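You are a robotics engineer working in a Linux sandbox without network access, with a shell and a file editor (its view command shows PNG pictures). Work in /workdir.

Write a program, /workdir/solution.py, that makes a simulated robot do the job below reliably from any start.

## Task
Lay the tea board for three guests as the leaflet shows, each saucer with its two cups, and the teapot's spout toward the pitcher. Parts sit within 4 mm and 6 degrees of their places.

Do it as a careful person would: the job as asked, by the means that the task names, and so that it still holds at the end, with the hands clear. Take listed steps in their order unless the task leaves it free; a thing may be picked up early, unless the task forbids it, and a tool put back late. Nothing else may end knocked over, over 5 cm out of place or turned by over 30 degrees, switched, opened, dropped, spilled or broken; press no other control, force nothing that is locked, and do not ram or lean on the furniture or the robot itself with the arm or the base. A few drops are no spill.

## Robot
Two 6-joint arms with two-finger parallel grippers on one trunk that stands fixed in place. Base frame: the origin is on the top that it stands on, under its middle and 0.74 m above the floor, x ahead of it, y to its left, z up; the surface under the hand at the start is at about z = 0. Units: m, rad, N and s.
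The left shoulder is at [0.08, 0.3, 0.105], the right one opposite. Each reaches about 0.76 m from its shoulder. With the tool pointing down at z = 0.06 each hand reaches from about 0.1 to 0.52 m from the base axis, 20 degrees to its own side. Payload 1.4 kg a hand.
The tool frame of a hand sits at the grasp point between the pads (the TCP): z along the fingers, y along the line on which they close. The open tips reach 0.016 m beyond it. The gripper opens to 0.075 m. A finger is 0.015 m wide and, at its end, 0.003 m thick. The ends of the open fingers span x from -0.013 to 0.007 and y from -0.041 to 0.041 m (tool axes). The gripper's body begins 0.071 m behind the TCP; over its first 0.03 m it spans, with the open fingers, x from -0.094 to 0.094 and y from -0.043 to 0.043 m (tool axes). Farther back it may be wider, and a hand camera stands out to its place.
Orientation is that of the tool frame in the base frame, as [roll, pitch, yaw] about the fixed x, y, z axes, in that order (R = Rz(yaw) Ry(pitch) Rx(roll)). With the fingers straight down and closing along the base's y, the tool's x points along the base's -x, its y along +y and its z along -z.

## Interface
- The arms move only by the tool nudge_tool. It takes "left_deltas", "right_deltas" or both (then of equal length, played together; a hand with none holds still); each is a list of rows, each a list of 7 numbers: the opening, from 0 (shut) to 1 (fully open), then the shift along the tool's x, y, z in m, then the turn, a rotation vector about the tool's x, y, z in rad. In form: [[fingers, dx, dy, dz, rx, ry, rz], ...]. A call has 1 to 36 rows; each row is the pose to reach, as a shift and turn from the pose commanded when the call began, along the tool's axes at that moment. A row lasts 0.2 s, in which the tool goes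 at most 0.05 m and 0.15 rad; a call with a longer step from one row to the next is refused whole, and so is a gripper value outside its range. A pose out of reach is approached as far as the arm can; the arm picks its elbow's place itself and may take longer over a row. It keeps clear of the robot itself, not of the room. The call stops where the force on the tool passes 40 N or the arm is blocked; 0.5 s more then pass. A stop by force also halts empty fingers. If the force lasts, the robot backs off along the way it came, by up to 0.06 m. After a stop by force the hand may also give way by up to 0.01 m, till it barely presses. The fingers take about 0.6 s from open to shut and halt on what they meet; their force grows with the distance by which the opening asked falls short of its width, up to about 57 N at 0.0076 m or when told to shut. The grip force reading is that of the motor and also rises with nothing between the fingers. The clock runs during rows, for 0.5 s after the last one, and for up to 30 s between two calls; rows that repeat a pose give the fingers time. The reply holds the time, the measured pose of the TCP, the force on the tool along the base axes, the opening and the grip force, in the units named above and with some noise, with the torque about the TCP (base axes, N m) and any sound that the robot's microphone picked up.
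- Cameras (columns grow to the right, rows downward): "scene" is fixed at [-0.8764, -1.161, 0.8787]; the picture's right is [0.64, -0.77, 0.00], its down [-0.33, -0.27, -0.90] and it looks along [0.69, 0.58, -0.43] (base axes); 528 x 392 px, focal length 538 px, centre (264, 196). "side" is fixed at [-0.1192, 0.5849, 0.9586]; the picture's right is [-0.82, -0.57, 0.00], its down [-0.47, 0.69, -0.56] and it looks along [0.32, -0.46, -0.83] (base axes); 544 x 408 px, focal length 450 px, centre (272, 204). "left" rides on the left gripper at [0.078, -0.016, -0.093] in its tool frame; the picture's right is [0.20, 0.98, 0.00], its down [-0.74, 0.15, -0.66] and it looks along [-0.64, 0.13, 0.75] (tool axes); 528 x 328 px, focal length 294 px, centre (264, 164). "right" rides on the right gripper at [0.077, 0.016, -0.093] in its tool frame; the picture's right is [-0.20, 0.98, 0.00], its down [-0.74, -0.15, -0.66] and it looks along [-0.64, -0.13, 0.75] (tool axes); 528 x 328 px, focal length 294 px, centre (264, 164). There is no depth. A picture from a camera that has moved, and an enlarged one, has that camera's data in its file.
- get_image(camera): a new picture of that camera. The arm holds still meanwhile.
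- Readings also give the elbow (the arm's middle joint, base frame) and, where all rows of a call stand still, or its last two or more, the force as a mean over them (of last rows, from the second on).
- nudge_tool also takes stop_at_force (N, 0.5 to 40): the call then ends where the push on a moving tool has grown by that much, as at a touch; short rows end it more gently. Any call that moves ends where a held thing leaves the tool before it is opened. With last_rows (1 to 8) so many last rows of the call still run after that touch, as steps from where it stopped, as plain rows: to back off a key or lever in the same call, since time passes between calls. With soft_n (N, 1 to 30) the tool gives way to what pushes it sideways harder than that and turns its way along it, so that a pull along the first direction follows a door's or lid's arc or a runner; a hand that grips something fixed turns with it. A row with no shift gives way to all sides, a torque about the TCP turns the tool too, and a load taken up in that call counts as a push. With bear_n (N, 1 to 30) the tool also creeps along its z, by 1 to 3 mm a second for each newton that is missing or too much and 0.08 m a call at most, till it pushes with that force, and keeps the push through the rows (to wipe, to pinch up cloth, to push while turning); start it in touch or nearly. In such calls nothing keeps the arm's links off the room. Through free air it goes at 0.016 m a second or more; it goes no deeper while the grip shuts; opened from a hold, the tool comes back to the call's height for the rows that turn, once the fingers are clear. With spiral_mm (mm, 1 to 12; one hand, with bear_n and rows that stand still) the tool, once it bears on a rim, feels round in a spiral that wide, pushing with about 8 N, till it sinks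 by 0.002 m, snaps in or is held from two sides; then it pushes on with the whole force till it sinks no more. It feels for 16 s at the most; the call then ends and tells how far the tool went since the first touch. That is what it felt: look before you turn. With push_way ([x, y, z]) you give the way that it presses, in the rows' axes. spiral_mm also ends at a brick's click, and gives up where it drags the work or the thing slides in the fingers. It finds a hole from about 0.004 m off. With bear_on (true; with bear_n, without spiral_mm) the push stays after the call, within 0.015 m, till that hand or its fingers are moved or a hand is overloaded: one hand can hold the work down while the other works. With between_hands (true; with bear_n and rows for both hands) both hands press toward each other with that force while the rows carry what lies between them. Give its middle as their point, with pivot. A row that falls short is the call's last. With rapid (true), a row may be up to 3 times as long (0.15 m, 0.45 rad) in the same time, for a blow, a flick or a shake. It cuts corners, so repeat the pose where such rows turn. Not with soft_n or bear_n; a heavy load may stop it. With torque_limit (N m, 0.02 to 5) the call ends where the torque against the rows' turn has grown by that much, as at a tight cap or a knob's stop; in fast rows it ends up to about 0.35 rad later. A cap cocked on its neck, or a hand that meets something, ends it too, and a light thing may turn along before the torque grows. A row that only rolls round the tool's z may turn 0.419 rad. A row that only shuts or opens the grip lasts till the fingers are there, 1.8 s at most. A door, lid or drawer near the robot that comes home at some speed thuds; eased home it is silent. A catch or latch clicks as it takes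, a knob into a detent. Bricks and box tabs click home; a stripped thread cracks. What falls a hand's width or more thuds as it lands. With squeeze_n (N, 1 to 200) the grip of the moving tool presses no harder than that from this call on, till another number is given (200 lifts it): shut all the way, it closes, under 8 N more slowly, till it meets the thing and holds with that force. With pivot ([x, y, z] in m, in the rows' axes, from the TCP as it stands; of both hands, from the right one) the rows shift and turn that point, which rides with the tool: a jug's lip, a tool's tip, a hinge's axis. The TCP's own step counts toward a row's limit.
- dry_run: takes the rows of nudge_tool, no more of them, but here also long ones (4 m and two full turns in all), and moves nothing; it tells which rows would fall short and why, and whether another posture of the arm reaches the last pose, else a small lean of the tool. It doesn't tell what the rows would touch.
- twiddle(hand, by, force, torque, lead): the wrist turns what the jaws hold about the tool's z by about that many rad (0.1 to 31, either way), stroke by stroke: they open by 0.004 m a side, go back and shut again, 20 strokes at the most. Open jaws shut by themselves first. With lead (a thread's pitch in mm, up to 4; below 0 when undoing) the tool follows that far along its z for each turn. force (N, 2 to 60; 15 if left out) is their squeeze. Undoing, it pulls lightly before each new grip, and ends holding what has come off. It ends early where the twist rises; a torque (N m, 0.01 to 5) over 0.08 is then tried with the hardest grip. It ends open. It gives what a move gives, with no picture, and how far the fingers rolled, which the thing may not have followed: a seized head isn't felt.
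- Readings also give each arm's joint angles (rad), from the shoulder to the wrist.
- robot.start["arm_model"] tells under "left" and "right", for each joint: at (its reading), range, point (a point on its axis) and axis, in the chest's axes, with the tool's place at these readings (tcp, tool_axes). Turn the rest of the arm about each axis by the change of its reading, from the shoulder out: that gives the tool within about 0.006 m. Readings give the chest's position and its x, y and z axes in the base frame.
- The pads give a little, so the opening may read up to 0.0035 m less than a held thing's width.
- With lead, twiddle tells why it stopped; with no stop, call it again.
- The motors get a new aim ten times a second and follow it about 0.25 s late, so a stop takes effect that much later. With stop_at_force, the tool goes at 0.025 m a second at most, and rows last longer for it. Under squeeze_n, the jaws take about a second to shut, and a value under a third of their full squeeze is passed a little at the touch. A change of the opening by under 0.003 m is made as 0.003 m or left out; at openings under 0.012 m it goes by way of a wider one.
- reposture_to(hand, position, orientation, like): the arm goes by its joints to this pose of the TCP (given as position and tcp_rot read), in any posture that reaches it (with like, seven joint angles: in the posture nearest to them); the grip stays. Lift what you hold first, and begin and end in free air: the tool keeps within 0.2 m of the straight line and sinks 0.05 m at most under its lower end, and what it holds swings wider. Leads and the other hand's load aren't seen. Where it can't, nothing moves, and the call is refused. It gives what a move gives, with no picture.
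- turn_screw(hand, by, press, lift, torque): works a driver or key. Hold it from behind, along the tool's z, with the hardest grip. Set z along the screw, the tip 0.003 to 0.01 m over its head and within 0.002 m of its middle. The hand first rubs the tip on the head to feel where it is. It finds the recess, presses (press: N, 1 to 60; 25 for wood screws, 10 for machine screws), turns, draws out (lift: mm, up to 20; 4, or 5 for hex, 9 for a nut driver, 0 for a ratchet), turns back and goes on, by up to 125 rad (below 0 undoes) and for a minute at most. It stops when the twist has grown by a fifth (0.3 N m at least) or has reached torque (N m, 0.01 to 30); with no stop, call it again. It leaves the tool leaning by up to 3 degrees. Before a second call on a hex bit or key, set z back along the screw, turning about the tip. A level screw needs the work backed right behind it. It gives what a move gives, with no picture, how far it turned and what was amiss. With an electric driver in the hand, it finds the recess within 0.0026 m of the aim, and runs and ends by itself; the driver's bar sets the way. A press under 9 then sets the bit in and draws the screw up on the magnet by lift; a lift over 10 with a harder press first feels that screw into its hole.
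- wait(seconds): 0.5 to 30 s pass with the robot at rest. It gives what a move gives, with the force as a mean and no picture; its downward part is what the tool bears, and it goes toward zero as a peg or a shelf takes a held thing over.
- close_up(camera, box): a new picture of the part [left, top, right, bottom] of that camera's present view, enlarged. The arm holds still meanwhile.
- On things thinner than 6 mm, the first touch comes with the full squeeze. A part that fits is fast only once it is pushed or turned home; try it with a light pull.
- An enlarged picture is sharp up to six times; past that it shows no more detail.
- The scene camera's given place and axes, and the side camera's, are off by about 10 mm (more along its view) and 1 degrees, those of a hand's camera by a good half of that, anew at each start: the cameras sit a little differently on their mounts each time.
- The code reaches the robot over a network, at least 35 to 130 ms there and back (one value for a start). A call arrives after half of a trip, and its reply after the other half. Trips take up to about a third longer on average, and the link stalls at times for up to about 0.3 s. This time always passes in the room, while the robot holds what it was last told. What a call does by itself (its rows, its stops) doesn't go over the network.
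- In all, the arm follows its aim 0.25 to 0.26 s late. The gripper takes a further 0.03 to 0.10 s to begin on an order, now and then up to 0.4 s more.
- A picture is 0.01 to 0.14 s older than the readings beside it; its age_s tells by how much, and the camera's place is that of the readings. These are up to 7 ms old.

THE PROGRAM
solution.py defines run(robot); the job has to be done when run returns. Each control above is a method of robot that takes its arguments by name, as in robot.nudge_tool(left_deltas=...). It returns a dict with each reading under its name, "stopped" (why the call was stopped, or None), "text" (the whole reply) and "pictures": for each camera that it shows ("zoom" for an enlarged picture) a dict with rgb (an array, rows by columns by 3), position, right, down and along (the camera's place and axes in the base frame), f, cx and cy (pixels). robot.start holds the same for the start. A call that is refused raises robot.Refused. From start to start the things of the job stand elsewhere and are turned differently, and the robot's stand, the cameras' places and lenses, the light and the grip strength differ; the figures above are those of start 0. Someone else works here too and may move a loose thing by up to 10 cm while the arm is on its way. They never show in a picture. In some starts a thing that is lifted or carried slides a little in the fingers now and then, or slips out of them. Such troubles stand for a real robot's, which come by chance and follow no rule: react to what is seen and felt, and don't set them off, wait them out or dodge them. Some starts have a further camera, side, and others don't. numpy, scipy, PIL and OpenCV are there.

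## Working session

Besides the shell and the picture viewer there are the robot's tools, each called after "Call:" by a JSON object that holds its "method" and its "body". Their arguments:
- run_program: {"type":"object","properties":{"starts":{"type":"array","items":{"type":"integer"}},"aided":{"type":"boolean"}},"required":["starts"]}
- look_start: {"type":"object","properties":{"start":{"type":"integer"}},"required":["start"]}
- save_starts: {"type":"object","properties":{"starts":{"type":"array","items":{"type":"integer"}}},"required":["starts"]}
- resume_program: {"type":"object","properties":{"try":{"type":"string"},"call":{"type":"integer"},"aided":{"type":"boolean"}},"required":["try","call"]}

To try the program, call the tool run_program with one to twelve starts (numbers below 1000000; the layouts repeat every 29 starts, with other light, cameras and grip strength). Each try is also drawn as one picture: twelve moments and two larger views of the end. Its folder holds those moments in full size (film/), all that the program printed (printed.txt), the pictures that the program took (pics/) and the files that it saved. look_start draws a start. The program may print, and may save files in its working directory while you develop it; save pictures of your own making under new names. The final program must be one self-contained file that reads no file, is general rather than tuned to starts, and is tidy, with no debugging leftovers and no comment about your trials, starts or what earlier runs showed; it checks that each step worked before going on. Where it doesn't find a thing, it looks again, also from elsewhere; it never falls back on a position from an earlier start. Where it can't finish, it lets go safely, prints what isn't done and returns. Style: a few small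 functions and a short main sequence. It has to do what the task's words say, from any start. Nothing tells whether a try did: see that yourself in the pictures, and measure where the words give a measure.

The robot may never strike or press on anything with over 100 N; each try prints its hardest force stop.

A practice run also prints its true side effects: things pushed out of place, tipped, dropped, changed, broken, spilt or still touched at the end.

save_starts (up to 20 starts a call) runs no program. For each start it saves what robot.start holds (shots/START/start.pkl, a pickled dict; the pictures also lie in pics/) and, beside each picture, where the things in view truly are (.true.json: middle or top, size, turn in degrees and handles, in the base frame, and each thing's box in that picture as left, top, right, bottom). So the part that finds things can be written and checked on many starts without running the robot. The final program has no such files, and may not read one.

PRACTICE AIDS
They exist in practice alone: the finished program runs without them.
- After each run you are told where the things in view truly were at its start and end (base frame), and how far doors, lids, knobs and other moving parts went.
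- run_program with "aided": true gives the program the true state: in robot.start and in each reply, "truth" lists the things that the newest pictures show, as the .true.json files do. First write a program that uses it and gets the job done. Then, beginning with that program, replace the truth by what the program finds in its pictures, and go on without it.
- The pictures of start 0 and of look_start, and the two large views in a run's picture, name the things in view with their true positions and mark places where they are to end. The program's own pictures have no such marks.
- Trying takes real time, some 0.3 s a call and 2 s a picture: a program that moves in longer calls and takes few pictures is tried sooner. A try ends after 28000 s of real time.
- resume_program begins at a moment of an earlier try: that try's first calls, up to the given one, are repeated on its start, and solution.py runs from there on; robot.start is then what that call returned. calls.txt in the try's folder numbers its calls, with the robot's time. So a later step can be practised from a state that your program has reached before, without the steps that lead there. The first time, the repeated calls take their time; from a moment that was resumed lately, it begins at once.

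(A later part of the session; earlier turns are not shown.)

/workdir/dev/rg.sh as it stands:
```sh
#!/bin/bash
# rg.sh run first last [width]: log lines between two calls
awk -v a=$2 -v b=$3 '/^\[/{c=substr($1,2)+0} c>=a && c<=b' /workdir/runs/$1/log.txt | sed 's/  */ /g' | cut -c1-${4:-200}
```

```bash
cd /workdir/dev; for s in 2 4 5 7 9 11 19 20 21; do echo "== $s"; grep -h "TROUBLE\|STOP\|END\|INSPECT\|LOST\|blocked\|DRAG\|CRASH\|route\|FOUND\|CAMERAS" ../runs/031_start$s/log.txt | cut -c1-200; done
```

```text
== 2
[44 60s] CAMERAS ('scene', array([10. , -2.2, 14.7, -1.6,  0.6, -0.4])) ('side', array([-2.1, -4.2, 11.4,  0.2,  1. ,  0.5]))
[72 130s] blocked [ 0.2  1.   3.8  0.2  0.1 -0.1] F [-4.1  0.4  1.3] gap 57.5
[92 151s] blocked [-0.8 -0.2  3.9 -0.4 -0.3 -0.1] F [-1.2  0.8 -3.4] gap 57.5
[110 171s] blocked [ 1.   0.4  4.4 -0.7 -0.8  0.1] F [-3.8  1.2 -2.5] gap 57.5
[128 188s] blocked [-2.3 -1.3 18.3 -0.2 -0.2 -0.2] F [-2.1  1.  -1.7] gap 57.5
[146 207s] blocked [-0.7 -0.3  3.8 -1.7  0.   0.3] F [-3.1  2.6  0.8] gap 57.5
[164 225s] blocked [-0.7  0.5  5.   2.7 -1.2  0.1] F [ 4.1 -1.   3.4] gap 57.5
[165 228s] TROUBLE the pan does not go into its seat
[234 317s] blocked [ 1.8  4.   5.2  2.9 -0.2  0.2] F [-4.2 -3.1 -2. ] gap 57.3
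[310 416s] blocked [ 1.4  1.4  4.1  0.6 -0.1  0.1] F [-4.1 -3.9 -1.8] gap 50.8
[434 589s] STOP stopped in row 7 (left hand): the held thing left the tool; the commanded pose is now the measured one | ["left joints allow a turn about the tool's z of: [0.873, -0.873]"]
[434 589s] TROUBLE it slipped out of the fingers
[435 590s] STOP None | ['left hand out of reach, approached as far as the arm can: row 3 (row 3: joint 4 at its end (1 is at the shoulder); short by 0.007 m and 0.0 rad)']
[443 613s] FOUND block [ 242.8 -163.2   25. ] 0 table truth ([0.247, -0.166, 0.025], 0)
[585 829s] blocked [-0.7 -1.2  2.6 -1.6 -0.9  0.6] F [0.4 0.6 0.1] gap 49.5
[604 848s] blocked [ 0.2 -1.2  3.3 -0.4 -0.6 -0.2] F [-0.1  1.2 -2.6] gap 49.5
[626 873s] blocked [ 0.7 -0.1  3.   1.4 -0.6  0. ] F [ 1.2  0.1 -1.4] gap 49.5
[641 889s] blocked [-1.1 -0.7  3.9 -1.6 -0.3  0.1] F [-0.1  0.2 -3.2] gap 49.5
[662 913s] blocked [-1.1 -2.1  3.4 -1.7  1.1 -0.1] F [-2.9  1.5 -0.8] gap 49.5
[678 929s] blocked [-0.9 -0.9  3.5  1.8  0.1  0.8] F [ 0.1  0.5 -1.2] gap 49.5
[679 931s] TROUBLE the green saucer does not go into its seat
[726 994s] TROUBLE the white saucer has slid too far in the fingers
[776 1063s] TROUBLE the blue saucer has slid too far in the fingers
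[790 1093s] TROUBLE the blue saucer is not where it was
[802 1106s] TROUBLE the blue saucer has slid too far in the fingers
[1043 1427s] INSPECT pan:.+++++++++ grate:++++++++++ teapot:++++++++++ infuser:++++++..++ lid:++.+++..++ pitcher:.+.+++..++ strainer:.+.+++..++ block:+++...+++. scoop:+.......++ brush:+.+.....+. gs:++
[1043 1427s] END real 2736 cpu 276 rss 321
== 4
[44 60s] CAMERAS ('scene', array([-1.5, -0.3, -2.4, -0.7,  0.1, -0.2])) ('side', array([-3.2, -1.8,  4.1,  0. , -0.1,  0.3]))
[669 893s] INSPECT pan:+++++++++ grate:+++++++++ teapot:+++++++++ infuser:+++++++++ lid:+++++++++ pitcher:.+.++++.+ strainer:.+.++++.+ block:++.+.+++. scoop:++.+.+x+. brush:++.+.+++. gs:+++++++.. ws:x
[669 893s] END real 1917 cpu 199 rss 311
== 5
[44 60s] CAMERAS ('scene', array([ 3.7, -0.4, 10. , -1. , -0.3,  1. ])) ('side', array([-2. ,  2.9,  8.4, -0.1,  0.4,  0.6]))
[113 173s] STOP stopped in row 2 (right hand): the held thing left the tool; the commanded pose is now the measured one | ["right joints allow a turn about the tool's z of: [2.793, -1.396]"]
[113 173s] TROUBLE it slipped out of the fingers
[122 192s] FOUND teapot [ 461.9 -199.9   30.4] 0 table truth ([0.466, -0.195, 0.031], 0)
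[192 308s] TROUBLE the lid has to be taken in another way
[196 322s] TROUBLE the lid has to be taken in another way
[200 336s] TROUBLE the lid has to be taken in another way
[204 351s] TROUBLE the lid has to be taken in another way
[239 405s] TROUBLE the pitcher has to be taken in another way
[377 580s] TROUBLE the brush has to be taken in another way
[434 678s] STOP stopped in row 5 (left hand): the held thing left the tool; the commanded pose is now the measured one | ["left joints allow a turn about the tool's z of: [4.014, -0.349]"]
[434 678s] TROUBLE it slipped out of the fingers
[435 680s] STOP None | ['left hand out of reach, approached as far as the arm can: row 4 (row 4: joint 4 at its end (1 is at the shoulder); short by 0.005 m and 0.0 rad)']
[443 697s] FOUND green saucer [211.5 240.4   7. ] 0 table truth ([0.219, 0.247, 0.008], 0)
[474 750s] DRAG white saucer 0.8897454529137323 [-90.   0.]
[489 780s] FOUND white saucer [587.  475.5   7.1] 0 table truth ([0.594, 0.482, 0.008], 0)
[489 780s] DRAG white saucer 0.9227940659904538 [-84.6  30.8]
[506 809s] FOUND white saucer [518.7 508.9   7.1] 0 table truth ([0.525, 0.515, 0.008], 0)
[519 837s] TROUBLE the white saucer has slid too far in the fingers
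[538 866s] TROUBLE the white saucer has slid too far in the fingers
[583 933s] STOP stopped in row 7 (left hand): the held thing left the tool; the commanded pose is now the measured one | ["left joints allow a turn about the tool's z of: [3.491, -0.873]"]
[583 933s] TROUBLE it slipped out of the fingers
[592 955s] FOUND blue saucer [368.6 325.5   7. ] 0 table truth None
[619 1018s] TROUBLE the blue saucer has slid too far in the fingers
[845 1308s] INSPECT pan:.++++.++++ grate:++++++++++ teapot:++++++++++ infuser:+++++.++++ lid:++++++++++ pitcher:.+.+++++++ strainer:.+.+++++++ block:+++...+++. scoop:++....+++. brush:+++...+++. gs:+++
[845 1308s] END real 2396 cpu 324 rss 450
== 7
[44 58s] CAMERAS ('scene', array([-0.9, -0.8, -3.7,  0.2, -0.8,  1.4])) ('side', array([ 10.4,  -1.2, -12. ,   0.1,   0.8,   0.2]))
[108 160s] STOP stopped in row 1 (right hand): the held thing left the tool; the commanded pose is now the measured one | ["right joints allow a turn about the tool's z of: [2.269, -1.92]"]
[108 160s] TROUBLE it slipped out of the fingers
[116 172s] FOUND teapot [ 463.  -509.    30.6] 0 fallen truth ([0.459, -0.506, 0.031], 0)
[173 264s] TROUBLE the lid has to be taken in another way
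[426 598s] TROUBLE the white saucer has slid too far in the fingers
[518 715s] blocked [-1.6 -3.7  1.1 -0.9  1.1 -0.8] F [-0.1  0.6  0.2] gap 30.2
[727 992s] INSPECT pan:++.+++++++ grate:++.+++++++ teapot:++++++++++ infuser:.++..+++x+ lid:+++..+++++ pitcher:+..+++++++ strainer:+..+++++++ block:+++.+.++++ scoop:+.+.+++++. brush:x++.+.+++. gs:++++
[727 992s] END real 2062 cpu 264 rss 348
== 9
[44 62s] CAMERAS ('scene', array([-3.2,  0.1, 14.8, -0.7, -0.4, -0.3])) ('side', array([ 1.1,  3.4, -4. , -0.3,  0.4,  0.2]))
[103 164s] blocked [ 0.2 -2.   5.6 -2.8  0.  -0.2] F [-3.8 -0.6 -1.4] gap 57.2
[210 287s] blocked [0.7 2.  5.  1.8 0.5 0.1] F [-2.  -1.8 -1.5] gap 13.9
[476 660s] TROUBLE the blue saucer has slid too far in the fingers
[692 949s] INSPECT pan:.++++.++++ grate:+++++.++++ teapot:+++++.++++ infuser:++++++++++ lid:++++++++++ pitcher:.+++++++++ strainer:.+.+++++++ block:+++.+.+++. scoop:.+..+.+++. brush:++..+.+++. gs:++++
[692 949s] END real 2053 cpu 201 rss 314
== 11
[44 59s] CAMERAS ('scene', array([ -1.5, -10.6,  -7.1,   0.3,   0.6,   0.2])) ('side', array([ 8.9, -5.6, -4.4, -0.1,  0.2,  0.1]))
[146 373s] FOUND pitcher [ 412.8 -313.6   51.8] 2 seat truth ([0.72, -0.533, 0.033], 0)
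[185 433s] route tight 2 3
[206 458s] blocked [ 0.1 -1.2  3.5 -0.6  0.1 -0.7] F [-3.5  3.9  0.1] gap 57.1
[319 593s] TROUBLE the pitcher is not where it was
[553 1405s] NOT FOUND pitcher [ 410.6 -315.2   53.4] 0 seat truth ([0.72, -0.533, 0.033], 0)
[554 1410s] END real 2179 cpu 418 rss 324
== 19
[44 59s] CAMERAS ('scene', array([  5.9,  -2.4, -20.1,   0.1,   0.9,   1. ])) ('side', array([ -1.6,  -0.3, -14. ,   0.1,  -0.3,  -0.6]))
[109 176s] TROUBLE the teapot has to be taken in another way
[160 253s] STOP None | ["left hand out of reach, approached as far as the arm can: row 3 (row 3: the arm would meet the robot's body; short by 0.003 m and 0.0 rad)"]
[161 254s] STOP None | ["left hand out of reach, approached as far as the arm can: row 1 (row 1: the arm would meet the robot's body; short by 0.004 m and 0.0 rad)"]
[162 255s] STOP None | ["left hand out of reach, approached as far as the arm can: row 1 (row 1: the arm would meet the robot's body; short by 0.003 m and 0.0 rad)"]
[163 256s] STOP None | ["left hand out of reach, approached as far as the arm can: row 1 (row 1: the arm would meet the robot's body; short by 0.003 m and 0.0 rad)"]
[164 257s] TROUBLE the fingers can't get at the infuser
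[192 293s] blocked [ 2.1  0.2  2.9  1.  -1.3  0.3] F [ 3.2 -2.   0.4] gap 51.1
[209 310s] blocked [ 0.5 -2.2  3.5 -2.6  0.5 -1.2] F [-3.7  2.2 -2.1] gap 51.1
[705 943s] INSPECT pan:.++++.++++ grate:++++++++++ teapot:++++++++++ infuser:++++..++++ lid:++.+..++++ pitcher:.+.+++++++ strainer:...+++++++ block:+++.+.+++. scoop:++....+++. brush:+++...+++. gs:++++
[705 943s] END real 1971 cpu 203 rss 333
== 20
[44 62s] CAMERAS ('scene', array([-0.6, -8. , -7.4,  0.4,  0.4,  1. ])) ('side', array([-0.8, -7.1, -1.6, -0.5,  0.7, -0.4]))
[99 166s] blocked [ 1.   1.2  5.3  0.6 -0.6 -0.2] F [-4.4 -4.  -1.8] gap 57.5
[420 597s] STOP None | ["left hand out of reach, approached as far as the arm can: row 2 (row 2: the arm would meet the robot's body; short by 0.02 m and 0.0 rad)"]
[422 598s] STOP None | ["left hand out of reach, approached as far as the arm can: row 1 (row 1: the arm would meet the robot's body; short by 0.005 m and 0.0 rad)"]
[423 599s] STOP None | ["left hand out of reach, approached as far as the arm can: row 1 (row 1: the arm would meet the robot's body; short by 0.009 m and 0.0 rad)"]
[424 600s] STOP None | ["left hand out of reach, approached as far as the arm can: row 1 (row 1: the arm would meet the robot's body; short by 0.008 m and 0.0 rad)"]
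[425 600s] STOP None | ["left hand out of reach, approached as far as the arm can: row 1 (row 1: the arm would meet the robot's body; short by 0.009 m and 0.0 rad)"]
[426 602s] STOP None | ['left hand out of reach, approached as far as the arm can: row 3 (row 3: joint 4, 6 at its end (1 is at the shoulder); short by 0.017 m and 0.0 rad)']
[426 602s] TROUBLE the fingers can't get at the white saucer
[427 608s] STOP None | ["left hand out of reach, approached as far as the arm can: row 25 (row 25: the arm would meet the robot's body; short by 0.005 m and 0.122 rad)"]
[428 608s] TROUBLE the white saucer has to be taken in another way
[432 617s] STOP None | ["left hand out of reach, approached as far as the arm can: row 2 (row 2: the arm would meet the robot's body; short by 0.013 m and 0.0 rad)"]
[434 618s] STOP None | ["left hand out of reach, approached as far as the arm can: row 1 (row 1: the arm would meet the robot's body; short by 0.005 m and 0.0 rad)"]
[435 619s] STOP None | ["left hand out of reach, approached as far as the arm can: row 1 (row 1: the arm would meet the robot's body; short by 0.008 m and 0.0 rad)"]
[436 620s] STOP None | ["left hand out of reach, approached as far as the arm can: row 1 (row 1: the arm would meet the robot's body; short by 0.008 m and 0.0 rad)"]
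[437 621s] STOP None | ["left hand out of reach, approached as far as the arm can: row 1 (row 1: the arm would meet the robot's body; short by 0.008 m and 0.0 rad)"]
[438 622s] TROUBLE the fingers can't get at the white saucer
[441 626s] STOP None | ["left hand out of reach, approached as far as the arm can: row 2 (row 2: the arm would meet the robot's body; short by 0.018 m and 0.0 rad)"]
[443 628s] STOP None | ["left hand out of reach, approached as far as the arm can: row 1 (row 1: the arm would meet the robot's body; short by 0.004 m and 0.0 rad)"]
[444 628s] STOP None | ["left hand out of reach, approached as far as the arm can: row 1 (row 1: the arm would meet the robot's body; short by 0.008 m and 0.0 rad)"]
[445 629s] STOP None | ["left hand out of reach, approached as far as the arm can: row 1 (row 1: the arm would meet the robot's body; short by 0.008 m and 0.0 rad)"]
[446 630s] STOP None | ["left hand out of reach, approached as far as the arm can: row 1 (row 1: the arm would meet the robot's body; short by 0.008 m and 0.0 rad)"]
[447 631s] STOP None | ['left hand out of reach, approached as far as the arm can: row 4 (row 4: joint 4 at its end (1 is at the shoulder); short by 0.012 m and 0.0 rad)']
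[447 631s] TROUBLE the fingers can't get at the white saucer
[448 639s] STOP None | ["left hand out of reach, approached as far as the arm can: row 27 (row 27: the arm would meet the robot's body; short by 0.01 m and 0.0 rad)"]
[450 640s] STOP None | ["left hand out of reach, approached as far as the arm can: row 1 (row 1: the arm would meet the robot's body; short by 0.006 m and 0.0 rad)"]
[451 641s] STOP None | ["left hand out of reach, approached as far as the arm can: row 1 (row 1: the arm would meet the robot's body; short by 0.008 m and 0.0 rad)"]
[453 642s] STOP None | ["left hand out of reach, approached as far as the arm can: row 1 (row 1: the arm would meet the robot's body; short by 0.005 m and 0.0 rad)"]
[454 643s] STOP None | ["left hand out of reach, approached as far as the arm can: row 1 (row 1: the arm would meet the robot's body; short by 0.009 m and 0.0 rad)"]
[455 644s] STOP None | ["left hand out of reach, approached as far as the arm can: row 1 (row 1: the arm would meet the robot's body; short by 0.009 m and 0.0 rad)"]
[456 644s] STOP None | ["left hand out of reach, approached as far as the arm can: row 1 (row 1: the arm would meet the robot's body; short by 0.009 m and 0.0 rad)"]
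[457 646s] STOP None | ['left hand out of reach, approached as far as the arm can: row 2 (row 2: joint 4 at its end (1 is at the shoulder); short by 0.01 m and 0.0 rad)']
[457 646s] TROUBLE the fingers can't get at the white saucer
[461 655s] STOP None | ["left hand out of reach, approached as far as the arm can: row 2 (row 2: the arm would meet the robot's body; short by 0.011 m and 0.0 rad)"]
[463 656s] STOP None | ["left hand out of reach, approached as far as the arm can: row 1 (row 1: the arm would meet the robot's body; short by 0.005 m and 0.0 rad)"]
[464 657s] STOP None | ["left hand out of reach, approached as far as the arm can: row 1 (row 1: the arm would meet the robot's body; short by 0.008 m and 0.0 rad)"]
[465 658s] STOP None | ["left hand out of reach, approached as far as the arm can: row 1 (row 1: the arm would meet the robot's body; short by 0.007 m and 0.0 rad)"]
[466 658s] STOP None | ["left hand out of reach, approached as far as the arm can: row 1 (row 1: the arm would meet the robot's body; short by 0.007 m and 0.0 rad)"]
[467 660s] TROUBLE the fingers can't get at the white saucer
[472 675s] STOP None | ["right hand out of reach, approached as far as the arm can: row 2 (row 2: the arm would meet the robot's body; short by 0.01 m and 0.0 rad)"]
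[474 676s] STOP None | ["right hand out of reach, approached as far as the arm can: row 1 (row 1: the arm would meet the robot's body; short by 0.006 m and 0.0 rad)"]
[475 677s] STOP None | ["right hand out of reach, approached as far as the arm can: row 1 (row 1: the arm would meet the robot's body; short by 0.007 m and 0.0 rad)"]
[476 678s] STOP None | ["right hand out of reach, approached as far as the arm can: row 1 (row 1: the arm would meet the robot's body; short by 0.007 m and 0.0 rad)"]
[477 679s] STOP None | ["right hand out of reach, approached as far as the arm can: row 1 (row 1: the arm would meet the robot's body; short by 0.008 m and 0.0 rad)"]
[478 681s] TROUBLE the fingers can't get at the white saucer
[483 696s] STOP None | ["left hand out of reach, approached as far as the arm can: row 2 (row 2: the arm would meet the robot's body; short by 0.019 m and 0.0 rad)"]
[485 697s] STOP None | ["left hand out of reach, approached as far as the arm can: row 1 (row 1: the arm would meet the robot's body; short by 0.005 m and 0.0 rad)"]
[486 698s] STOP None | ["left hand out of reach, approached as far as the arm can: row 1 (row 1: the arm would meet the robot's body; short by 0.008 m and 0.0 rad)"]
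[487 699s] STOP None | ["left hand out of reach, approached as far as the arm can: row 1 (row 1: the arm would meet the robot's body; short by 0.009 m and 0.0 rad)"]
[488 700s] STOP None | ["left hand out of reach, approached as far as the arm can: row 1 (row 1: the arm would meet the robot's body; short by 0.009 m and 0.0 rad)"]
[489 701s] STOP None | ['left hand out of reach, approached as far as the arm can: row 3 (row 3: joint 4, 6 at its end (1 is at the shoulder); short by 0.018 m and 0.0 rad)']
[489 701s] TROUBLE the fingers can't get at the white saucer
[490 708s] STOP None | ["left hand out of reach, approached as far as the arm can: row 23 (row 23: the arm would meet the robot's body; short by 0.007 m and 0.175 rad)"]
[491 708s] TROUBLE the white saucer has to be taken in another way
[495 717s] STOP None | ["left hand out of reach, approached as far as the arm can: row 2 (row 2: the arm would meet the robot's body; short by 0.015 m and 0.0 rad)"]
[497 718s] STOP None | ["left hand out of reach, approached as far as the arm can: row 1 (row 1: the arm would meet the robot's body; short by 0.004 m and 0.0 rad)"]
[498 719s] STOP None | ["left hand out of reach, approached as far as the arm can: row 1 (row 1: the arm would meet the robot's body; short by 0.008 m and 0.0 rad)"]
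[499 720s] STOP None | ["left hand out of reach, approached as far as the arm can: row 1 (row 1: the arm would meet the robot's body; short by 0.008 m and 0.0 rad)"]
[500 721s] STOP None | ["left hand out of reach, approached as far as the arm can: row 1 (row 1: the arm would meet the robot's body; short by 0.008 m and 0.0 rad)"]
[501 723s] TROUBLE the fingers can't get at the white saucer
[506 738s] STOP None | ["right hand out of reach, approached as far as the arm can: row 2 (row 2: the arm would meet the robot's body; short by 0.009 m and 0.0 rad)"]
[508 739s] STOP None | ["right hand out of reach, approached as far as the arm can: row 1 (row 1: the arm would meet the robot's body; short by 0.006 m and 0.0 rad)"]
[509 740s] STOP None | ["right hand out of reach, approached as far as the arm can: row 1 (row 1: the arm would meet the robot's body; short by 0.007 m and 0.0 rad)"]
[510 741s] STOP None | ["right hand out of reach, approached as far as the arm can: row 1 (row 1: the arm would meet the robot's body; short by 0.007 m and 0.0 rad)"]
[511 742s] STOP None | ["right hand out of reach, approached as far as the arm can: row 1 (row 1: the arm would meet the robot's body; short by 0.007 m and 0.0 rad)"]
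[512 744s] TROUBLE the fingers can't get at the white saucer
[517 760s] STOP None | ["left hand out of reach, approached as far as the arm can: row 2 (row 2: the arm would meet the robot's body; short by 0.011 m and 0.0 rad)"]
[519 762s] STOP None | ["left hand out of reach, approached as far as the arm can: row 1 (row 1: the arm would meet the robot's body; short by 0.005 m and 0.0 rad)"]
[520 762s] STOP None | ["left hand out of reach, approached as far as the arm can: row 1 (row 1: the arm would meet the robot's body; short by 0.007 m and 0.0 rad)"]
[521 763s] STOP None | ["left hand out of reach, approached as far as the arm can: row 1 (row 1: the arm would meet the robot's body; short by 0.007 m and 0.0 rad)"]
[522 764s] STOP None | ["left hand out of reach, approached as far as the arm can: row 1 (row 1: the arm would meet the robot's body; short by 0.007 m and 0.0 rad)"]
[523 765s] STOP None | ['left hand out of reach, approached as far as the arm can: row 3 (row 3: joint 4, 6 at its end (1 is at the shoulder); short by 0.011 m and 0.0 rad)']
[523 765s] TROUBLE the fingers can't get at the white saucer
[528 782s] STOP None | ["right hand out of reach, approached as far as the arm can: row 2 (row 2: the arm would meet the robot's body; short by 0.01 m and 0.0 rad)"]
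[530 783s] STOP None | ["right hand out of reach, approached as far as the arm can: row 1 (row 1: the arm would meet the robot's body; short by 0.006 m and 0.0 rad)"]
[531 784s] STOP None | ["right hand out of reach, approached as far as the arm can: row 1 (row 1: the arm would meet the robot's body; short by 0.008 m and 0.0 rad)"]
[532 785s] STOP None | ["right hand out of reach, approached as far as the arm can: row 1 (row 1: the arm would meet the robot's body; short by 0.008 m and 0.0 rad)"]
[533 786s] STOP None | ["right hand out of reach, approached as far as the arm can: row 1 (row 1: the arm would meet the robot's body; short by 0.008 m and 0.0 rad)"]
[534 788s] TROUBLE the fingers can't get at the white saucer
[540 805s] STOP None | ["left hand out of reach, approached as far as the arm can: row 3 (row 3: the arm would meet the robot's body; short by 0.003 m and 0.0 rad)"]
[542 806s] STOP None | ["left hand out of reach, approached as far as the arm can: row 1 (row 1: the arm would meet the robot's body; short by 0.005 m and 0.0 rad)"]
[543 807s] STOP None | ["left hand out of reach, approached as far as the arm can: row 1 (row 1: the arm would meet the robot's body; short by 0.007 m and 0.0 rad)"]
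[544 808s] STOP None | ["left hand out of reach, approached as far as the arm can: row 1 (row 1: the arm would meet the robot's body; short by 0.007 m and 0.0 rad)"]
[545 809s] STOP None | ["left hand out of reach, approached as far as the arm can: row 1 (row 1: the arm would meet the robot's body; short by 0.007 m and 0.0 rad)"]
[546 810s] TROUBLE the fingers can't get at the white saucer
[551 827s] STOP None | ["right hand out of reach, approached as far as the arm can: row 2 (row 2: the arm would meet the robot's body; short by 0.009 m and 0.0 rad)"]
[553 828s] STOP None | ["right hand out of reach, approached as far as the arm can: row 1 (row 1: the arm would meet the robot's body; short by 0.005 m and 0.0 rad)"]
[554 829s] STOP None | ["right hand out of reach, approached as far as the arm can: row 1 (row 1: the arm would meet the robot's body; short by 0.007 m and 0.0 rad)"]
[555 830s] STOP None | ["right hand out of reach, approached as far as the arm can: row 1 (row 1: the arm would meet the robot's body; short by 0.007 m and 0.0 rad)"]
[556 830s] STOP None | ["right hand out of reach, approached as far as the arm can: row 1 (row 1: the arm would meet the robot's body; short by 0.007 m and 0.0 rad)"]
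[557 832s] TROUBLE the fingers can't get at the white saucer
[562 851s] STOP None | ["left hand out of reach, approached as far as the arm can: row 1 (row 1: the arm would meet the robot's body; short by 0.008 m and 0.0 rad)"]
[564 852s] STOP None | ["left hand out of reach, approached as far as the arm can: row 1 (row 1: the arm would meet the robot's body; short by 0.005 m and 0.0 rad)"]
[565 853s] STOP None | ["left hand out of reach, approached as far as the arm can: row 1 (row 1: the arm would meet the robot's body; short by 0.009 m and 0.0 rad)"]
[566 854s] STOP None | ["left hand out of reach, approached as far as the arm can: row 1 (row 1: the arm would meet the robot's body; short by 0.009 m and 0.0 rad)"]
[567 855s] STOP None | ["left hand out of reach, approached as far as the arm can: row 1 (row 1: the arm would meet the robot's body; short by 0.009 m and 0.0 rad)"]
[568 856s] STOP None | ['left hand out of reach, approached as far as the arm can: row 2 (row 2: joint 4 at its end (1 is at the shoulder); short by 0.008 m and 0.0 rad)']
[568 856s] TROUBLE the fingers can't get at the white saucer
[572 866s] STOP None | ["left hand out of reach, approached as far as the arm can: row 2 (row 2: the arm would meet the robot's body; short by 0.012 m and 0.0 rad)"]
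[574 867s] STOP None | ["left hand out of reach, approached as far as the arm can: row 1 (row 1: the arm would meet the robot's body; short by 0.005 m and 0.0 rad)"]
[575 868s] STOP None | ["left hand out of reach, approached as far as the arm can: row 1 (row 1: the arm would meet the robot's body; short by 0.007 m and 0.0 rad)"]
[576 868s] STOP None | ["left hand out of reach, approached as far as the arm can: row 1 (row 1: the arm would meet the robot's body; short by 0.008 m and 0.0 rad)"]
[577 869s] STOP None | ["left hand out of reach, approached as far as the arm can: row 1 (row 1: the arm would meet the robot's body; short by 0.008 m and 0.0 rad)"]
[578 871s] TROUBLE the fingers can't get at the white saucer
[581 883s] STOP None | ["left hand out of reach, approached as far as the arm can: row 3 (row 3: the arm would meet the robot's body; short by 0.008 m and 0.0 rad)"]
[583 884s] STOP None | ["left hand out of reach, approached as far as the arm can: row 1 (row 1: the arm would meet the robot's body; short by 0.006 m and 0.0 rad)"]
[584 885s] STOP None | ["left hand out of reach, approached as far as the arm can: row 1 (row 1: the arm would meet the robot's body; short by 0.009 m and 0.0 rad)"]
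[585 886s] STOP None | ["left hand out of reach, approached as far as the arm can: row 1 (row 1: the arm would meet the robot's body; short by 0.009 m and 0.0 rad)"]
[586 887s] STOP None | ["left hand out of reach, approached as far as the arm can: row 1 (row 1: the arm would meet the robot's body; short by 0.009 m and 0.0 rad)"]
[587 888s] TROUBLE the fingers can't get at the white saucer
[593 912s] STOP None | ["right hand out of reach, approached as far as the arm can: row 2 (row 2: the arm would meet the robot's body; short by 0.006 m and 0.0 rad)"]
[595 913s] STOP None | ["right hand out of reach, approached as far as the arm can: row 1 (row 1: the arm would meet the robot's body; short by 0.005 m and 0.0 rad)"]
[596 913s] STOP None | ["right hand out of reach, approached as far as the arm can: row 1 (row 1: the arm would meet the robot's body; short by 0.007 m and 0.0 rad)"]
[597 914s] STOP None | ["right hand out of reach, approached as far as the arm can: row 1 (row 1: the arm would meet the robot's body; short by 0.007 m and 0.0 rad)"]
[598 915s] STOP None | ["right hand out of reach, approached as far as the arm can: row 1 (row 1: the arm would meet the robot's body; short by 0.01 m and 0.0 rad)"]
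[599 917s] TROUBLE the fingers can't get at the white saucer
[606 937s] STOP None | ["left hand out of reach, approached as far as the arm can: row 2 (row 2: the arm would meet the robot's body; short by 0.004 m and 0.0 rad)"]
[720 1094s] blocked [-0.9  0.3  2.   5.5  1.4 -0.4] F [-0.3  0.8  1.9] gap 31.0
[737 1113s] blocked [ 0.6 -3.8  2.3 -1.9 -0.9 -0. ] F [-0.1  1.2 -2.2] gap 31.0
[755 1132s] blocked [ 0.4  4.   5.8  4.4  0.  -2.9] F [-1.1 -0.7 -1. ] gap 31.0
[941 1397s] INSPECT pan:+++++.++++ grate:+++x++++++ teapot:++++++++++ infuser:+.++++++++ lid:+.++++++++ pitcher:.+.+++++.+ strainer:.+.+++++.+ block:+++...+++. scoop:.+....+++. brush:+++...++++ gs:+++
[941 1397s] END real 2407 cpu 275 rss 340
== 21
[44 58s] CAMERAS ('scene', array([  3.6,   0.7, -14.6,  -0.9,  -0.1,   0.7])) ('side', array([ 0.4,  1.8,  4.1, -0.2, -0.2, -0. ]))
[105 163s] blocked [ 0.6 -1.2  4.7 -0.7  1.3 -0.9] F [-3.6  0.3 -1.7] gap 57.6
[434 558s] TROUBLE the white saucer has to be taken in another way
[436 560s] TROUBLE the white saucer has to be taken in another way
[438 562s] TROUBLE the white saucer has to be taken in another way
[438 562s] DRAG white saucer 0.6675676351508636 [-28.2 -10.3]
[455 593s] FOUND white saucer [582.1 534.5   7.1] 0 table truth ([0.589, 0.527, 0.008], 0)
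[464 604s] TROUBLE the fingers can't get at the white saucer
[725 941s] INSPECT pan:+++.++++++ grate:++++++++++ teapot:++++++++++ infuser:+++++.++++ lid:+++++.++++ pitcher:.+++++++.+ strainer:.+++++++.+ block:+++.+++.++ scoop:+++...+.++ brush:+++...+.++ gs:++++
[725 941s] END real 1969 cpu 218 rss 463
```

```bash
cd /workdir/dev; grep -v "^      see" ../runs/031_start18/log.txt | cut -c1-170 | sed -n '1,400p' | awk '/PLACED teapot/{p=1} p' | head -70
```

```text
[174 270s] PLACED teapot [ 0.2  0.5 -0.2 -0.2  0.1  0.8]
[174 270s] PLAN infuser 1.0 right tilt 30 30 at [ 319.4 -452.8    0.1] 
[179 279s] grasp [ 1.2 -0.5  0.3 -0.1 -0.1 -0.2]
[182 286s] STOP stopped in row 9 (right hand): the held thing left the tool; the commanded pose is now the measured one | ["right joints allow a turn about the tool's z o
[182 286s] TROUBLE it slipped out of the fingers
[184 289s] SEARCH infuser
[197 324s] find infuser 0.22 False False [ 312.5 -374.4    0.1]
[197 324s] FOUND infuser [ 307.6 -377.3   24.1] 179 fallen truth ([0.312, -0.38, 0.024], 180)
[197 324s] RIGHT infuser 179 [ 307.6 -377.3   24.1] none
[197 324s] PLAN block 2.8 right tilt 5 5 at [ 397.  -371.6    0. ] ('spot', array([ 215.8, -183.5]))
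[202 338s] grasp [ 1.  -1.   0.5 -0.   0.2  0. ]
[211 350s] ASIDE block 
[211 350s] RIGHT infuser 179 [ 307.5 -377.2   25. ] none
[211 350s] PLAN none lid [np.float64(0.5781106024622846), np.float64(inf)] [ 223.8 -403.7   -0.1]
[211 350s] TROUBLE no hand can take the lid
[211 350s] SEARCH lid
[218 369s] find lid 0.79 False False [ 211.  -407.3    1.4]
[218 369s] find lid 0.79 True True [ 209.3 -408.8    1.4]
[218 369s] FOUND lid [ 210.  -407.3   16. ] 0 table truth ([0.214, -0.41, 0.016], 0)
[218 369s] RIGHT infuser 179 [ 307.5 -377.1   25. ] none
[218 369s] RIGHT infuser 179 [ 307.5 -377.1   25. ] none
[218 369s] TROUBLE no hand can take the infuser
[218 369s] SEARCH infuser
[224 391s] find infuser 0.25 False False [ 311.3 -375.2   -2.1]
[224 391s] FOUND infuser [ 307.3 -377.6   24.6] 179 fallen truth ([0.312, -0.38, 0.024], 180)
[224 391s] RIGHT infuser 179 [ 307.3 -377.6   24.6] none
[224 391s] RIGHT infuser 179 [ 307.3 -377.6   24.6] none
[224 391s] TROUBLE no hand can take the infuser
[224 391s] SEARCH infuser
[230 414s] FOUND infuser [ 307.6 -377.6   24.6] 180 fallen truth ([0.312, -0.38, 0.024], 180)
[230 414s] RIGHT infuser 180 [ 307.6 -377.6   24.6] none
[230 414s] RIGHT infuser 180 [ 307.6 -377.6   24.6] none
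[230 414s] TROUBLE no hand can take the infuser
[230 414s] SEARCH infuser
[236 437s] find infuser 0.22 False False [ 309.6 -375.6   -2.8]
[236 437s] FOUND infuser [ 307.7 -377.6   24.7] 179 fallen truth ([0.312, -0.38, 0.024], 180)
[236 437s] RIGHT infuser 179 [ 307.7 -377.6   24.7] none
[236 437s] RIGHT infuser 179 [ 307.7 -377.6   24.7] none
[236 437s] TROUBLE no hand can take the infuser
[236 437s] SEARCH infuser
[242 461s] find infuser 0.26 False False [ 305.3 -381.4   -2.2]
[242 461s] FOUND infuser [ 307.7 -376.9   24.8] 179 fallen truth ([0.312, -0.38, 0.024], 180)
[242 461s] RIGHT infuser 179 [ 307.7 -376.9   24.8] none
[242 461s] RIGHT infuser 179 [ 307.7 -376.9   24.8] none
[242 461s] TROUBLE no hand can take the infuser
[242 461s] SEARCH infuser
[248 485s] find infuser 0.24 False False [ 304.4 -380.4   -2.4]
[248 485s] FOUND infuser [ 307.4 -377.    24.7] 179 fallen truth ([0.312, -0.38, 0.024], 180)
[248 485s] RIGHT infuser 179 [ 307.4 -377.    24.7] none
[248 485s] RIGHT infuser 179 [ 307.4 -377.    24.7] none
[248 485s] TROUBLE no hand can take the infuser
[248 485s] SEARCH infuser
[254 509s] find infuser 0.24 False False [ 304.1 -381.    -1.4]
[254 509s] find infuser 0.23 False False [ 310.3 -374.8   -3.1]
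[254 509s] FOUND infuser [ 307.2 -376.8   24.6] 179 fallen truth ([0.312, -0.38, 0.024], 180)
[254 509s] RIGHT infuser 179 [ 307.2 -376.8   24.6] none
[254 509s] RIGHT infuser 179 [ 307.2 -376.8   24.6] none
[254 509s] TROUBLE no hand can take the infuser
[254 509s] SEARCH infuser
[260 532s] find infuser 0.25 False False [ 309.5 -374.9   -3.3]
[260 532s] FOUND infuser [ 307.4 -376.6   24.9] 180 fallen truth ([0.312, -0.38, 0.024], 180)
[260 532s] RIGHT infuser 180 [ 307.4 -376.6   24.9] none
[260 532s] RIGHT infuser 180 [ 307.4 -376.6   24.9] none
[260 532s] TROUBLE no hand can take the infuser
[260 532s] SEARCH infuser
[266 556s] FOUND infuser [ 307.2 -376.4   24.9] 180 fallen truth ([0.312, -0.38, 0.024], 180)
[266 556s] RIGHT infuser 180 [ 307.2 -376.4   24.9] none
[266 556s] RIGHT infuser 180 [ 307.2 -376.4   24.9] none
[266 556s] TROUBLE no hand can take the infuser
[266 556s] SEARCH infuser
```

```bash
cd /workdir/dev; sed -i 's/say("STOP", r\["stopped"\], "|", \[l for l in r\["text"\].split("\\n") if not l.startswith(("left_", "right_", "time", "chest"))\]\[:1\])/say("STOP", (r["stopped"] or "")[:60], "|", "".join(l for l in r["text"].split("\\n") if "out of reach" in l)[62:130])/' hooks.py; grep -c '62:130' hooks.py; ./rg.sh 031_start2 52 112 200 | head -70
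```

```text
1
[61 117s] lower [ 0.3 0.2 21.2 0. -0.1 -0.1] F [-2.7 0.1 -0.5] gap 57.5
[63 121s] circle 2.2 [ 1.2 0.2 -0.5] [ 1.2 0.1 -3. 0.1 0. -0.3] F [ 1.6 -0.9 -0.2]
[67 127s] circle 2.2 [-0.7 0.7 3.9] [-0.9 0.2 3.9 0. 0.4 -0.2] F [ 0.2 -0.1 10.3]
[68 130s] circle 3.5 [-0.9 0.2 3.9] [-0.9 0.7 3.5 0.3 0.2 0.2] F [-3.1 1.1 12.5]
 see board:610/1047/1160=90/90/93 scoop:110/192/44=100/93/100 pan:427/293/257=83/86/85 brush:97/61/65=99/67/98
[72 130s] blocked [ 0.2 1. 3.8 0.2 0.1 -0.1] F [-4.1 0.4 1.3] gap 57.5
 see board:577/886/1133=86/91/90 scoop:119/196/0=99/98/- pan:433/387/352=85/89/89 brush:107/107/39=97/95/99 gs:0/0/43=-/-/90
[82 138s] lower [ 0.9 -0.7 20.6 -0.5 -0.1 0.2] F [ 2.4 -1.7 -0.4] gap 57.5
[84 142s] circle 2.2 [ 0.1 -0.8 3.2] [ 0.5 -1.1 -0.3 -0.1 -0.3 -0.3] F [ 4.8 -1.3 -0.6]
[87 147s] circle 2.2 [-0.2 -0.2 4.2] [-0.3 -0.3 4. -0. 0.2 -0. ] F [ 3.4 -1.4 7.5]
[88 150s] circle 3.5 [-0.3 -0.3 4. ] [-0.5 -0.5 3.5 -0.3 0.2 -0.1] F [ 2.8 -1.3 11.8]
 see board:589/1054/1152=91/90/92 scoop:109/180/36=100/93/100 pan:428/298/263=83/87/85 brush:102/67/64=98/62/94
[92 151s] blocked [-0.8 -0.2 3.9 -0.4 -0.3 -0.1] F [-1.2 0.8 -3.4] gap 57.5
 see board:573/891/1126=92/91/91 scoop:123/197/0=100/98/- pan:424/388/348=83/88/90 brush:110/120/46=98/93/98 gs:0/0/41=-/-/89
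[99 156s] lower [ 1. 0.9 19.9 0. 0.1 -0.1] F [-0.2 -0.8 -0.8] gap 57.5
[101 160s] circle 2.2 [ 0.3 -0.2 1.6] [ 0.4 0.1 -0.7 -0.3 0.2 -0. ] F [ 5. -2.3 -0.1]
[103 163s] circle 2.2 [ 0.6 -0.3 3.1] [ 0.1 -0.3 0.5 -0.1 -0.1 -0.1] F [ 2.4 -0.9 -1.1]
[105 167s] circle 2.2 [ 0.3 -0.1 4.1] [ 0.5 -0.1 3.7 -0.1 -0.4 0.1] F [ 0.5 -0.1 8.3]
[106 170s] circle 3.5 [ 0.5 -0.1 3.7] [ 0.3 -0.6 3.3 -0.3 -0.8 0.1] F [ 1. -1.6 10.8]
 see board:604/1058/1144=92/90/92 scoop:114/196/44=99/92/99 pan:425/296/260=84/87/84 brush:100/69/66=98/68/99
[110 171s] blocked [ 1. 0.4 4.4 -0.7 -0.8 0.1] F [-3.8 1.2 -2.5] gap 57.5
 see board:580/890/1143=91/92/90 scoop:121/191/0=98/97/- pan:431/391/359=83/87/91 brush:108/123/46=99/94/99 gs:0/0/44=-/-/87
```

```bash
cd /workdir/dev; cat tr.py; cat ov.py | head -40; python tr.py 031_start2 58 130 pan | head -30; grep -A3 "^\[2[23][0-9] \|^\[24[0-9] \|^\[25[0-9] " ../runs/031_start2/log.txt | grep "lower\|down\|blocked\|PLACED\|PLAN" | cut -c1-120
```

```text
"""tr.py run first last word...: calls with the truth of things"""
from replay import *
np.set_printoptions(precision=1,suppress=True,linewidth=200)
R=records('/workdir/runs/'+sys.argv[1])
for k in range(int(sys.argv[2]),int(sys.argv[3])+1):
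    n,kw,r=R[k]; T=[t for t in r.get('truth',[]) if any(w in t['name'] for w in sys.argv[4:])]; s=''
    for h in('left','right'):
        if h+'_deltas' in kw: s=f"{len(kw[h+'_deltas'])} {np.array(kw[h+'_deltas'][-1])*[1,1e3,1e3,1e3,57,57,57]} p{np.array(r[h+'_position'])*1e3} F{np.array(r[h+'_ft_force'])} g{r[h+'_finger_gap']*1e3:.1f}"
    print(k,s or n,*[f"{t['name'].split()[-1]}{[round(c*1e3) for c in t['centre']]} y{t['yaw']:.0f} t{t['tilt']} z{[round(c*1e3) for c in t['foot_top_z']]}" for t in T] if n=='get_image' else '')
"""ov.py run call[r][:thing]... : overlays from looks.pkl, enlarged round a thing"""
import sys,pickle,types; from core import *; from mont import mont,Image; from replay import records,files
def pickles(path):
    f=open(path,'rb'); out=[]
    while True:
        try: out.append(pickle.load(f))
        except EOFError: return out
def looks(run): return {c:l for l in pickles(f'{run}/looks.pkl') for c in range(l['call'],l['last']+1)}
def scene(run,c,l,R):
    W=World(); p=dict(next(iter(R[c][2]['pictures'].values())),rgb=np.array(Image.open(files(run)[c]))[...,:3]); name=R[c][1]['camera']; W.fixtures.append((LEAFLET,l['leaflet']))
    N=types.SimpleNamespace; arms=[N(q=0,gap=g,assume=lambda q:0,screens=lambda gap,L=L,H=H:Arm.screens(N(hand=N(pose=H),foot=N(pose=np.eye(4)),chain=N(links=L)),gap)) for s,(L,H,g) in l['links'].items() if s==name or name in('scene','side')]
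    for n,T in l['poses'].items(): W.things[n].local,W.things[n].known=T,True
    return W,View(N(pose=l['cameras'][name]),p,arms)
def draw(W,v,focus=None,size=640,marks=True):
    back=v.room; c,s=np.zeros(2),size/v.size[0]; h=int(size*v.size[1]/v.size[0])
    if focus:
        t=W.things[focus]; u=v.pixels(moved(back@t.pose,t.shape.skin)); w=np.ptp(u,axis=0).max()*1.25+20; s=size/w; c=(u.min(0)+u.max(0))/2-w/2; h=size
    g=(v.rgb/max(np.percentile(v.rgb,99),60)).clip(0,1)**0.6*255
    im=cv2.warpAffine(g.astype('u1'),np.array([[s,0,-c[0]*s],[0,s,-c[1]*s]]),(size,h),flags=cv2.INTER_CUBIC)
    for t in W.known() if marks else []:
        T=back@t.pose
        if not v.contains(moved(T,t.shape.skin)).any(): continue
        for u in (v.pixels(moved(T,v.edges(t.shape,T,W.screens(v,t))[0]))-c)*s: cv2.circle(im,(int(u[0]*16),int(u[1]*16)),14,(255,255,0) if t.name==focus else (0,255,255),-1,cv2.LINE_AA,4)
    return im
if __name__=='__main__':
    run='/workdir/runs/'+sys.argv[1]; L=looks(run); R=records(run); ims=[]; size=640 if len(sys.argv)<7 else 500
    for a in sys.argv[2:]:
        c,_,f=a.partition(':'); raw=c.endswith('r'); c=min(L,key=lambda k:abs(k-int(c.rstrip('r')))); im=draw(*scene(run,c,L[c],R),f.replace('_',' ') or None,size,marks=not raw); cv2.putText(im,str(c),(5,20),0,.7,(255,0,255),2); ims.append(im)
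    h=max(i.shape[0] for i in ims); ims=[np.pad(i,((0,h-i.shape[0]),(0,0),(0,0))) for i in ims]
    Image.fromarray(mont(ims,2 if len(ims)<5 else 3)).save('a.png')
58 2 [ 0.   1.5 -1.9 14.   0.7 -0.8  0.3] p[417.6 125.5  60.5] F[-2.7  0.1 -0.5] g57.5
59 get_image pan[417, 125, 45] y-90 t0 z[30, 60]
60 close_up
61 close_up
62 3 [ 0.   2.1 -0.2  8.4  0.1 -0.  -0.1] p[416.9 125.2  51.4] F[ 1.  -0.4  0.9] g57.5
63 10 [ 0.  -0.1 -0.6  0.  -0.   0.  -0. ] p[417.  125.3  48.9] F[ 1.6 -0.9 -0.2] g57.5
64 1 [0.  0.7 1.8 1.9 0.1 0.1 0.3] p[417.8 125.2  48.3] F[ 1.6 -0.6  0.8] g57.5
65 2 [ 0.   0.5  0.   1.9 -0.  -0.   0. ] p[417.8 125.3  47.1] F[ 0.   0.5 -0.2] g57.5
66 3 [ 0.   2.3  0.1  8.5 -0.   0.   0. ] p[417.2 126.1  42.2] F[ 1.1 -1.3 10.5] g57.5
67 10 [ 0.  -0.1  0.4  1.1 -0.   0.   0. ] p[417.2 125.7  42.2] F[ 0.2 -0.1 10.3] g57.5
68 10 [ 0.   0.2  0.5  1.  -0.   0.   0. ] p[417.1 126.2  41.7] F[-3.1  1.1 12.5] g57.5
69 1 [ 0.  -0.8 -1.6 -6.5  0.1  0.2 -0.3] p[417.7 126.7  42.8] F[-4.1  0.4  1.3] g57.5
70 get_image pan[417, 126, 27] y-90 t0 z[12, 43]
71 close_up
72 close_up
73 2 [  0.   -4.5  -0.2 -16.6   0.    0.   -0. ] p[416.6 126.6  56.6] F[ 1.  -0.2 -2.6] g57.5
74 2 [ 0.  -1.5 -0.6 -3.4 -0.4 -0.2 -0.2] p[416.8 125.   62.1] F[ 4.2 -1.9 -0.1] g57.5
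75 get_image pan[417, 126, 46] y-90 t0 z[30, 61]
76 close_up
77 close_up
78 1 [ 0.   0.3  0.3  2.3 -0.1 -0.1  0. ] p[417.4 125.   60.6] F[ 1.2  0.  -0.4] g57.5
79 1 [ 0.  -0.1 -1.8  0.8  0.  -0.  -0.1] p[414.9 125.1  58.8] F[ 3.9 -1.5 -0.3] g57.5
80 1 [ 0.  -0.4  0.7 -0.9 -0.2 -0.1 -0.2] p[414.9 125.   58.9] F[-0.7 -0.2 -1.6] g57.5
81 1 [ 0.  -0.1  0.8 -0.8 -0.1 -0.1  0.1] p[416.5 124.7  59.8] F[-4.6  1.8 -1.6] g57.5
82 1 [ 0.   0.5 -0.8 -0.   0.1  0.1  0.1] p[416.6 124.9  60.2] F[ 2.4 -1.7 -0.4] g57.5
83 3 [ 0.   2.6 -0.8  7.6  0.1  0.4  0.2] p[415.9 124.8  55.3] F[ 0.9 -0.3  2.7] g57.5
84 10 [ 0.   0.7 -0.   0.9  0.  -0.   0. ] p[416.1 124.5  51.7] F[ 4.8 -1.3 -0.6] g57.5
85 2 [ 0.   1.4  0.   5.  -0.  -0.  -0. ] p[416.2 125.   46.8] F[ 3.2 -0.3  0.2] g57.5
86 3 [ 0.   2.2  0.   8.   0.   0.  -0. ] p[415.9 124.9  42.6] F[ 4.1 -2.1  9.7] g57.5
87 10 [ 0.   0.4  0.1  0.9  0.   0.  -0. ] p[416.  124.8  42.4] F[ 3.4 -1.4  7.5] g57.5
[224 305s] lower [ 0.2  0.3  8.2  0.   0.  -0.1] F [-0.9 -1.2 -1.1] gap 57.3
[234 317s] blocked [ 1.8  4.   5.2  2.9 -0.2  0.2] F [-4.2 -3.1 -2. ] gap 57.3
[241 327s] lower [-0.1  0.3  8.3 -0.2  0.   0. ] F [ 0.8  0.3 -0.7] gap 57.3
[247 332s] down [-0.9  0.   0.5  0.1 -0.2 -0.1] F [4.4 3.3 5.1] gap 57.3
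[252 338s] PLACED grate [ 0.2 -0.7  0.2  0.2 -0.1 -0.2]
[252 338s] PLAN teapot 1.7 right tilt 40 40 at [ 458.1 -179.    -0.1] 
[268 364s] lower [-0.1  0.4  7.5 -0.1  0.2  0.1] F [4.4 5.6 0.1] gap 51.5
```

```bash
cd /workdir/dev; export OMP_NUM_THREADS=1 OPENBLAS_NUM_THREADS=1; grep "PLAN pan\|grasp\|ASIDE\|PLACED pan\|PUT\| down" ../runs/031_start2/log.txt | head -8 | cut -c1-130; python tr.py 031_start2 45 57 pan | cut -c1-110; python ov.py 031_start2 70r 71r 72r 71:pan
```

```text
[44 60s] PLAN pan 1.4 left tilt 15 15 at [ 139.7 -130.5   -0. ] 
[51 105s] grasp [-0.4 -0.3 -0.9 -0.2  0.  -0.1]
[172 241s] ASIDE pan 
[172 241s] PLAN pan 1.3 left tilt -10 -10 at [190.4  73.4   0. ] 
[177 247s] grasp [-0.9  0.8  0.2  0.2  0.3  0.1]
[197 266s] down [-0.5  0.4  1.6 -1.  -0.6 -0. ] F [4.7 0.2 3.1] gap 57.5
[202 270s] PLACED pan [-0.2 -0.3 -0.6 -0.1 -0.1 -0.2]
[209 287s] grasp [ 1.   0.2 -0.7 -0.   0.1  0.4]
45 30 [   1.  -268.1 -701.8 -164.4   10.3  -53.1   -2.7] p[ 143.  -117.8   99.8] F[-0.3  1.5  0.3] g73.7
46 1 [  1.   23.9 -12.4   1.3   0.8   0.8  -0.5] p[ 117.5 -127.3   92.3] F[-0.5  4.5 -0.7] g73.7
47 get_image pan[144, -135, 15] y-8 t0 z[0, 30]
48 2 [  1.  -10.1   2.1  -2.1   0.2  -0.3  -0.3] p[ 123.8 -126.3   94.5] F[ 0.3 -4.6 -0.3] g73.7
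49 3 [ 1.  -8.5 -0.1 34.3  0.1 -0.1  0.4] p[ 139.7 -129.1   65.3] F[ 0.  -2.7  0.1] g73.7
50 get_image pan[144, -135, 15] y-8 t0 z[0, 30]
51 4 [ 1.  -3.9 -0.5 24.2  0.1  0.1  0.4] p[ 147.7 -131.5   41.6] F[-0.2  1.1  0.4] g73.7
52 2 [0. 0. 0. 0. 0. 0. 0.] p[ 147.6 -131.1   40.5] F[ 1.2 -1.4  1.4] g57.5
53 2 [  0.   -3.9  -0.1 -14.5  -0.    0.   -0. ] p[ 148.8 -132.    54.6] F[-0.8  3.1 -3. ] g57.5
54 20 [   0.  -226.9  296.9   32.9   20.6   -0.    78.1] p[419.8 128.5  74.1] F[-1.1 -0.4  0.9] g57.5
55 get_image pan[419, 127, 58] y-89 t1 z[42, 75]
56 close_up
57 close_up
```

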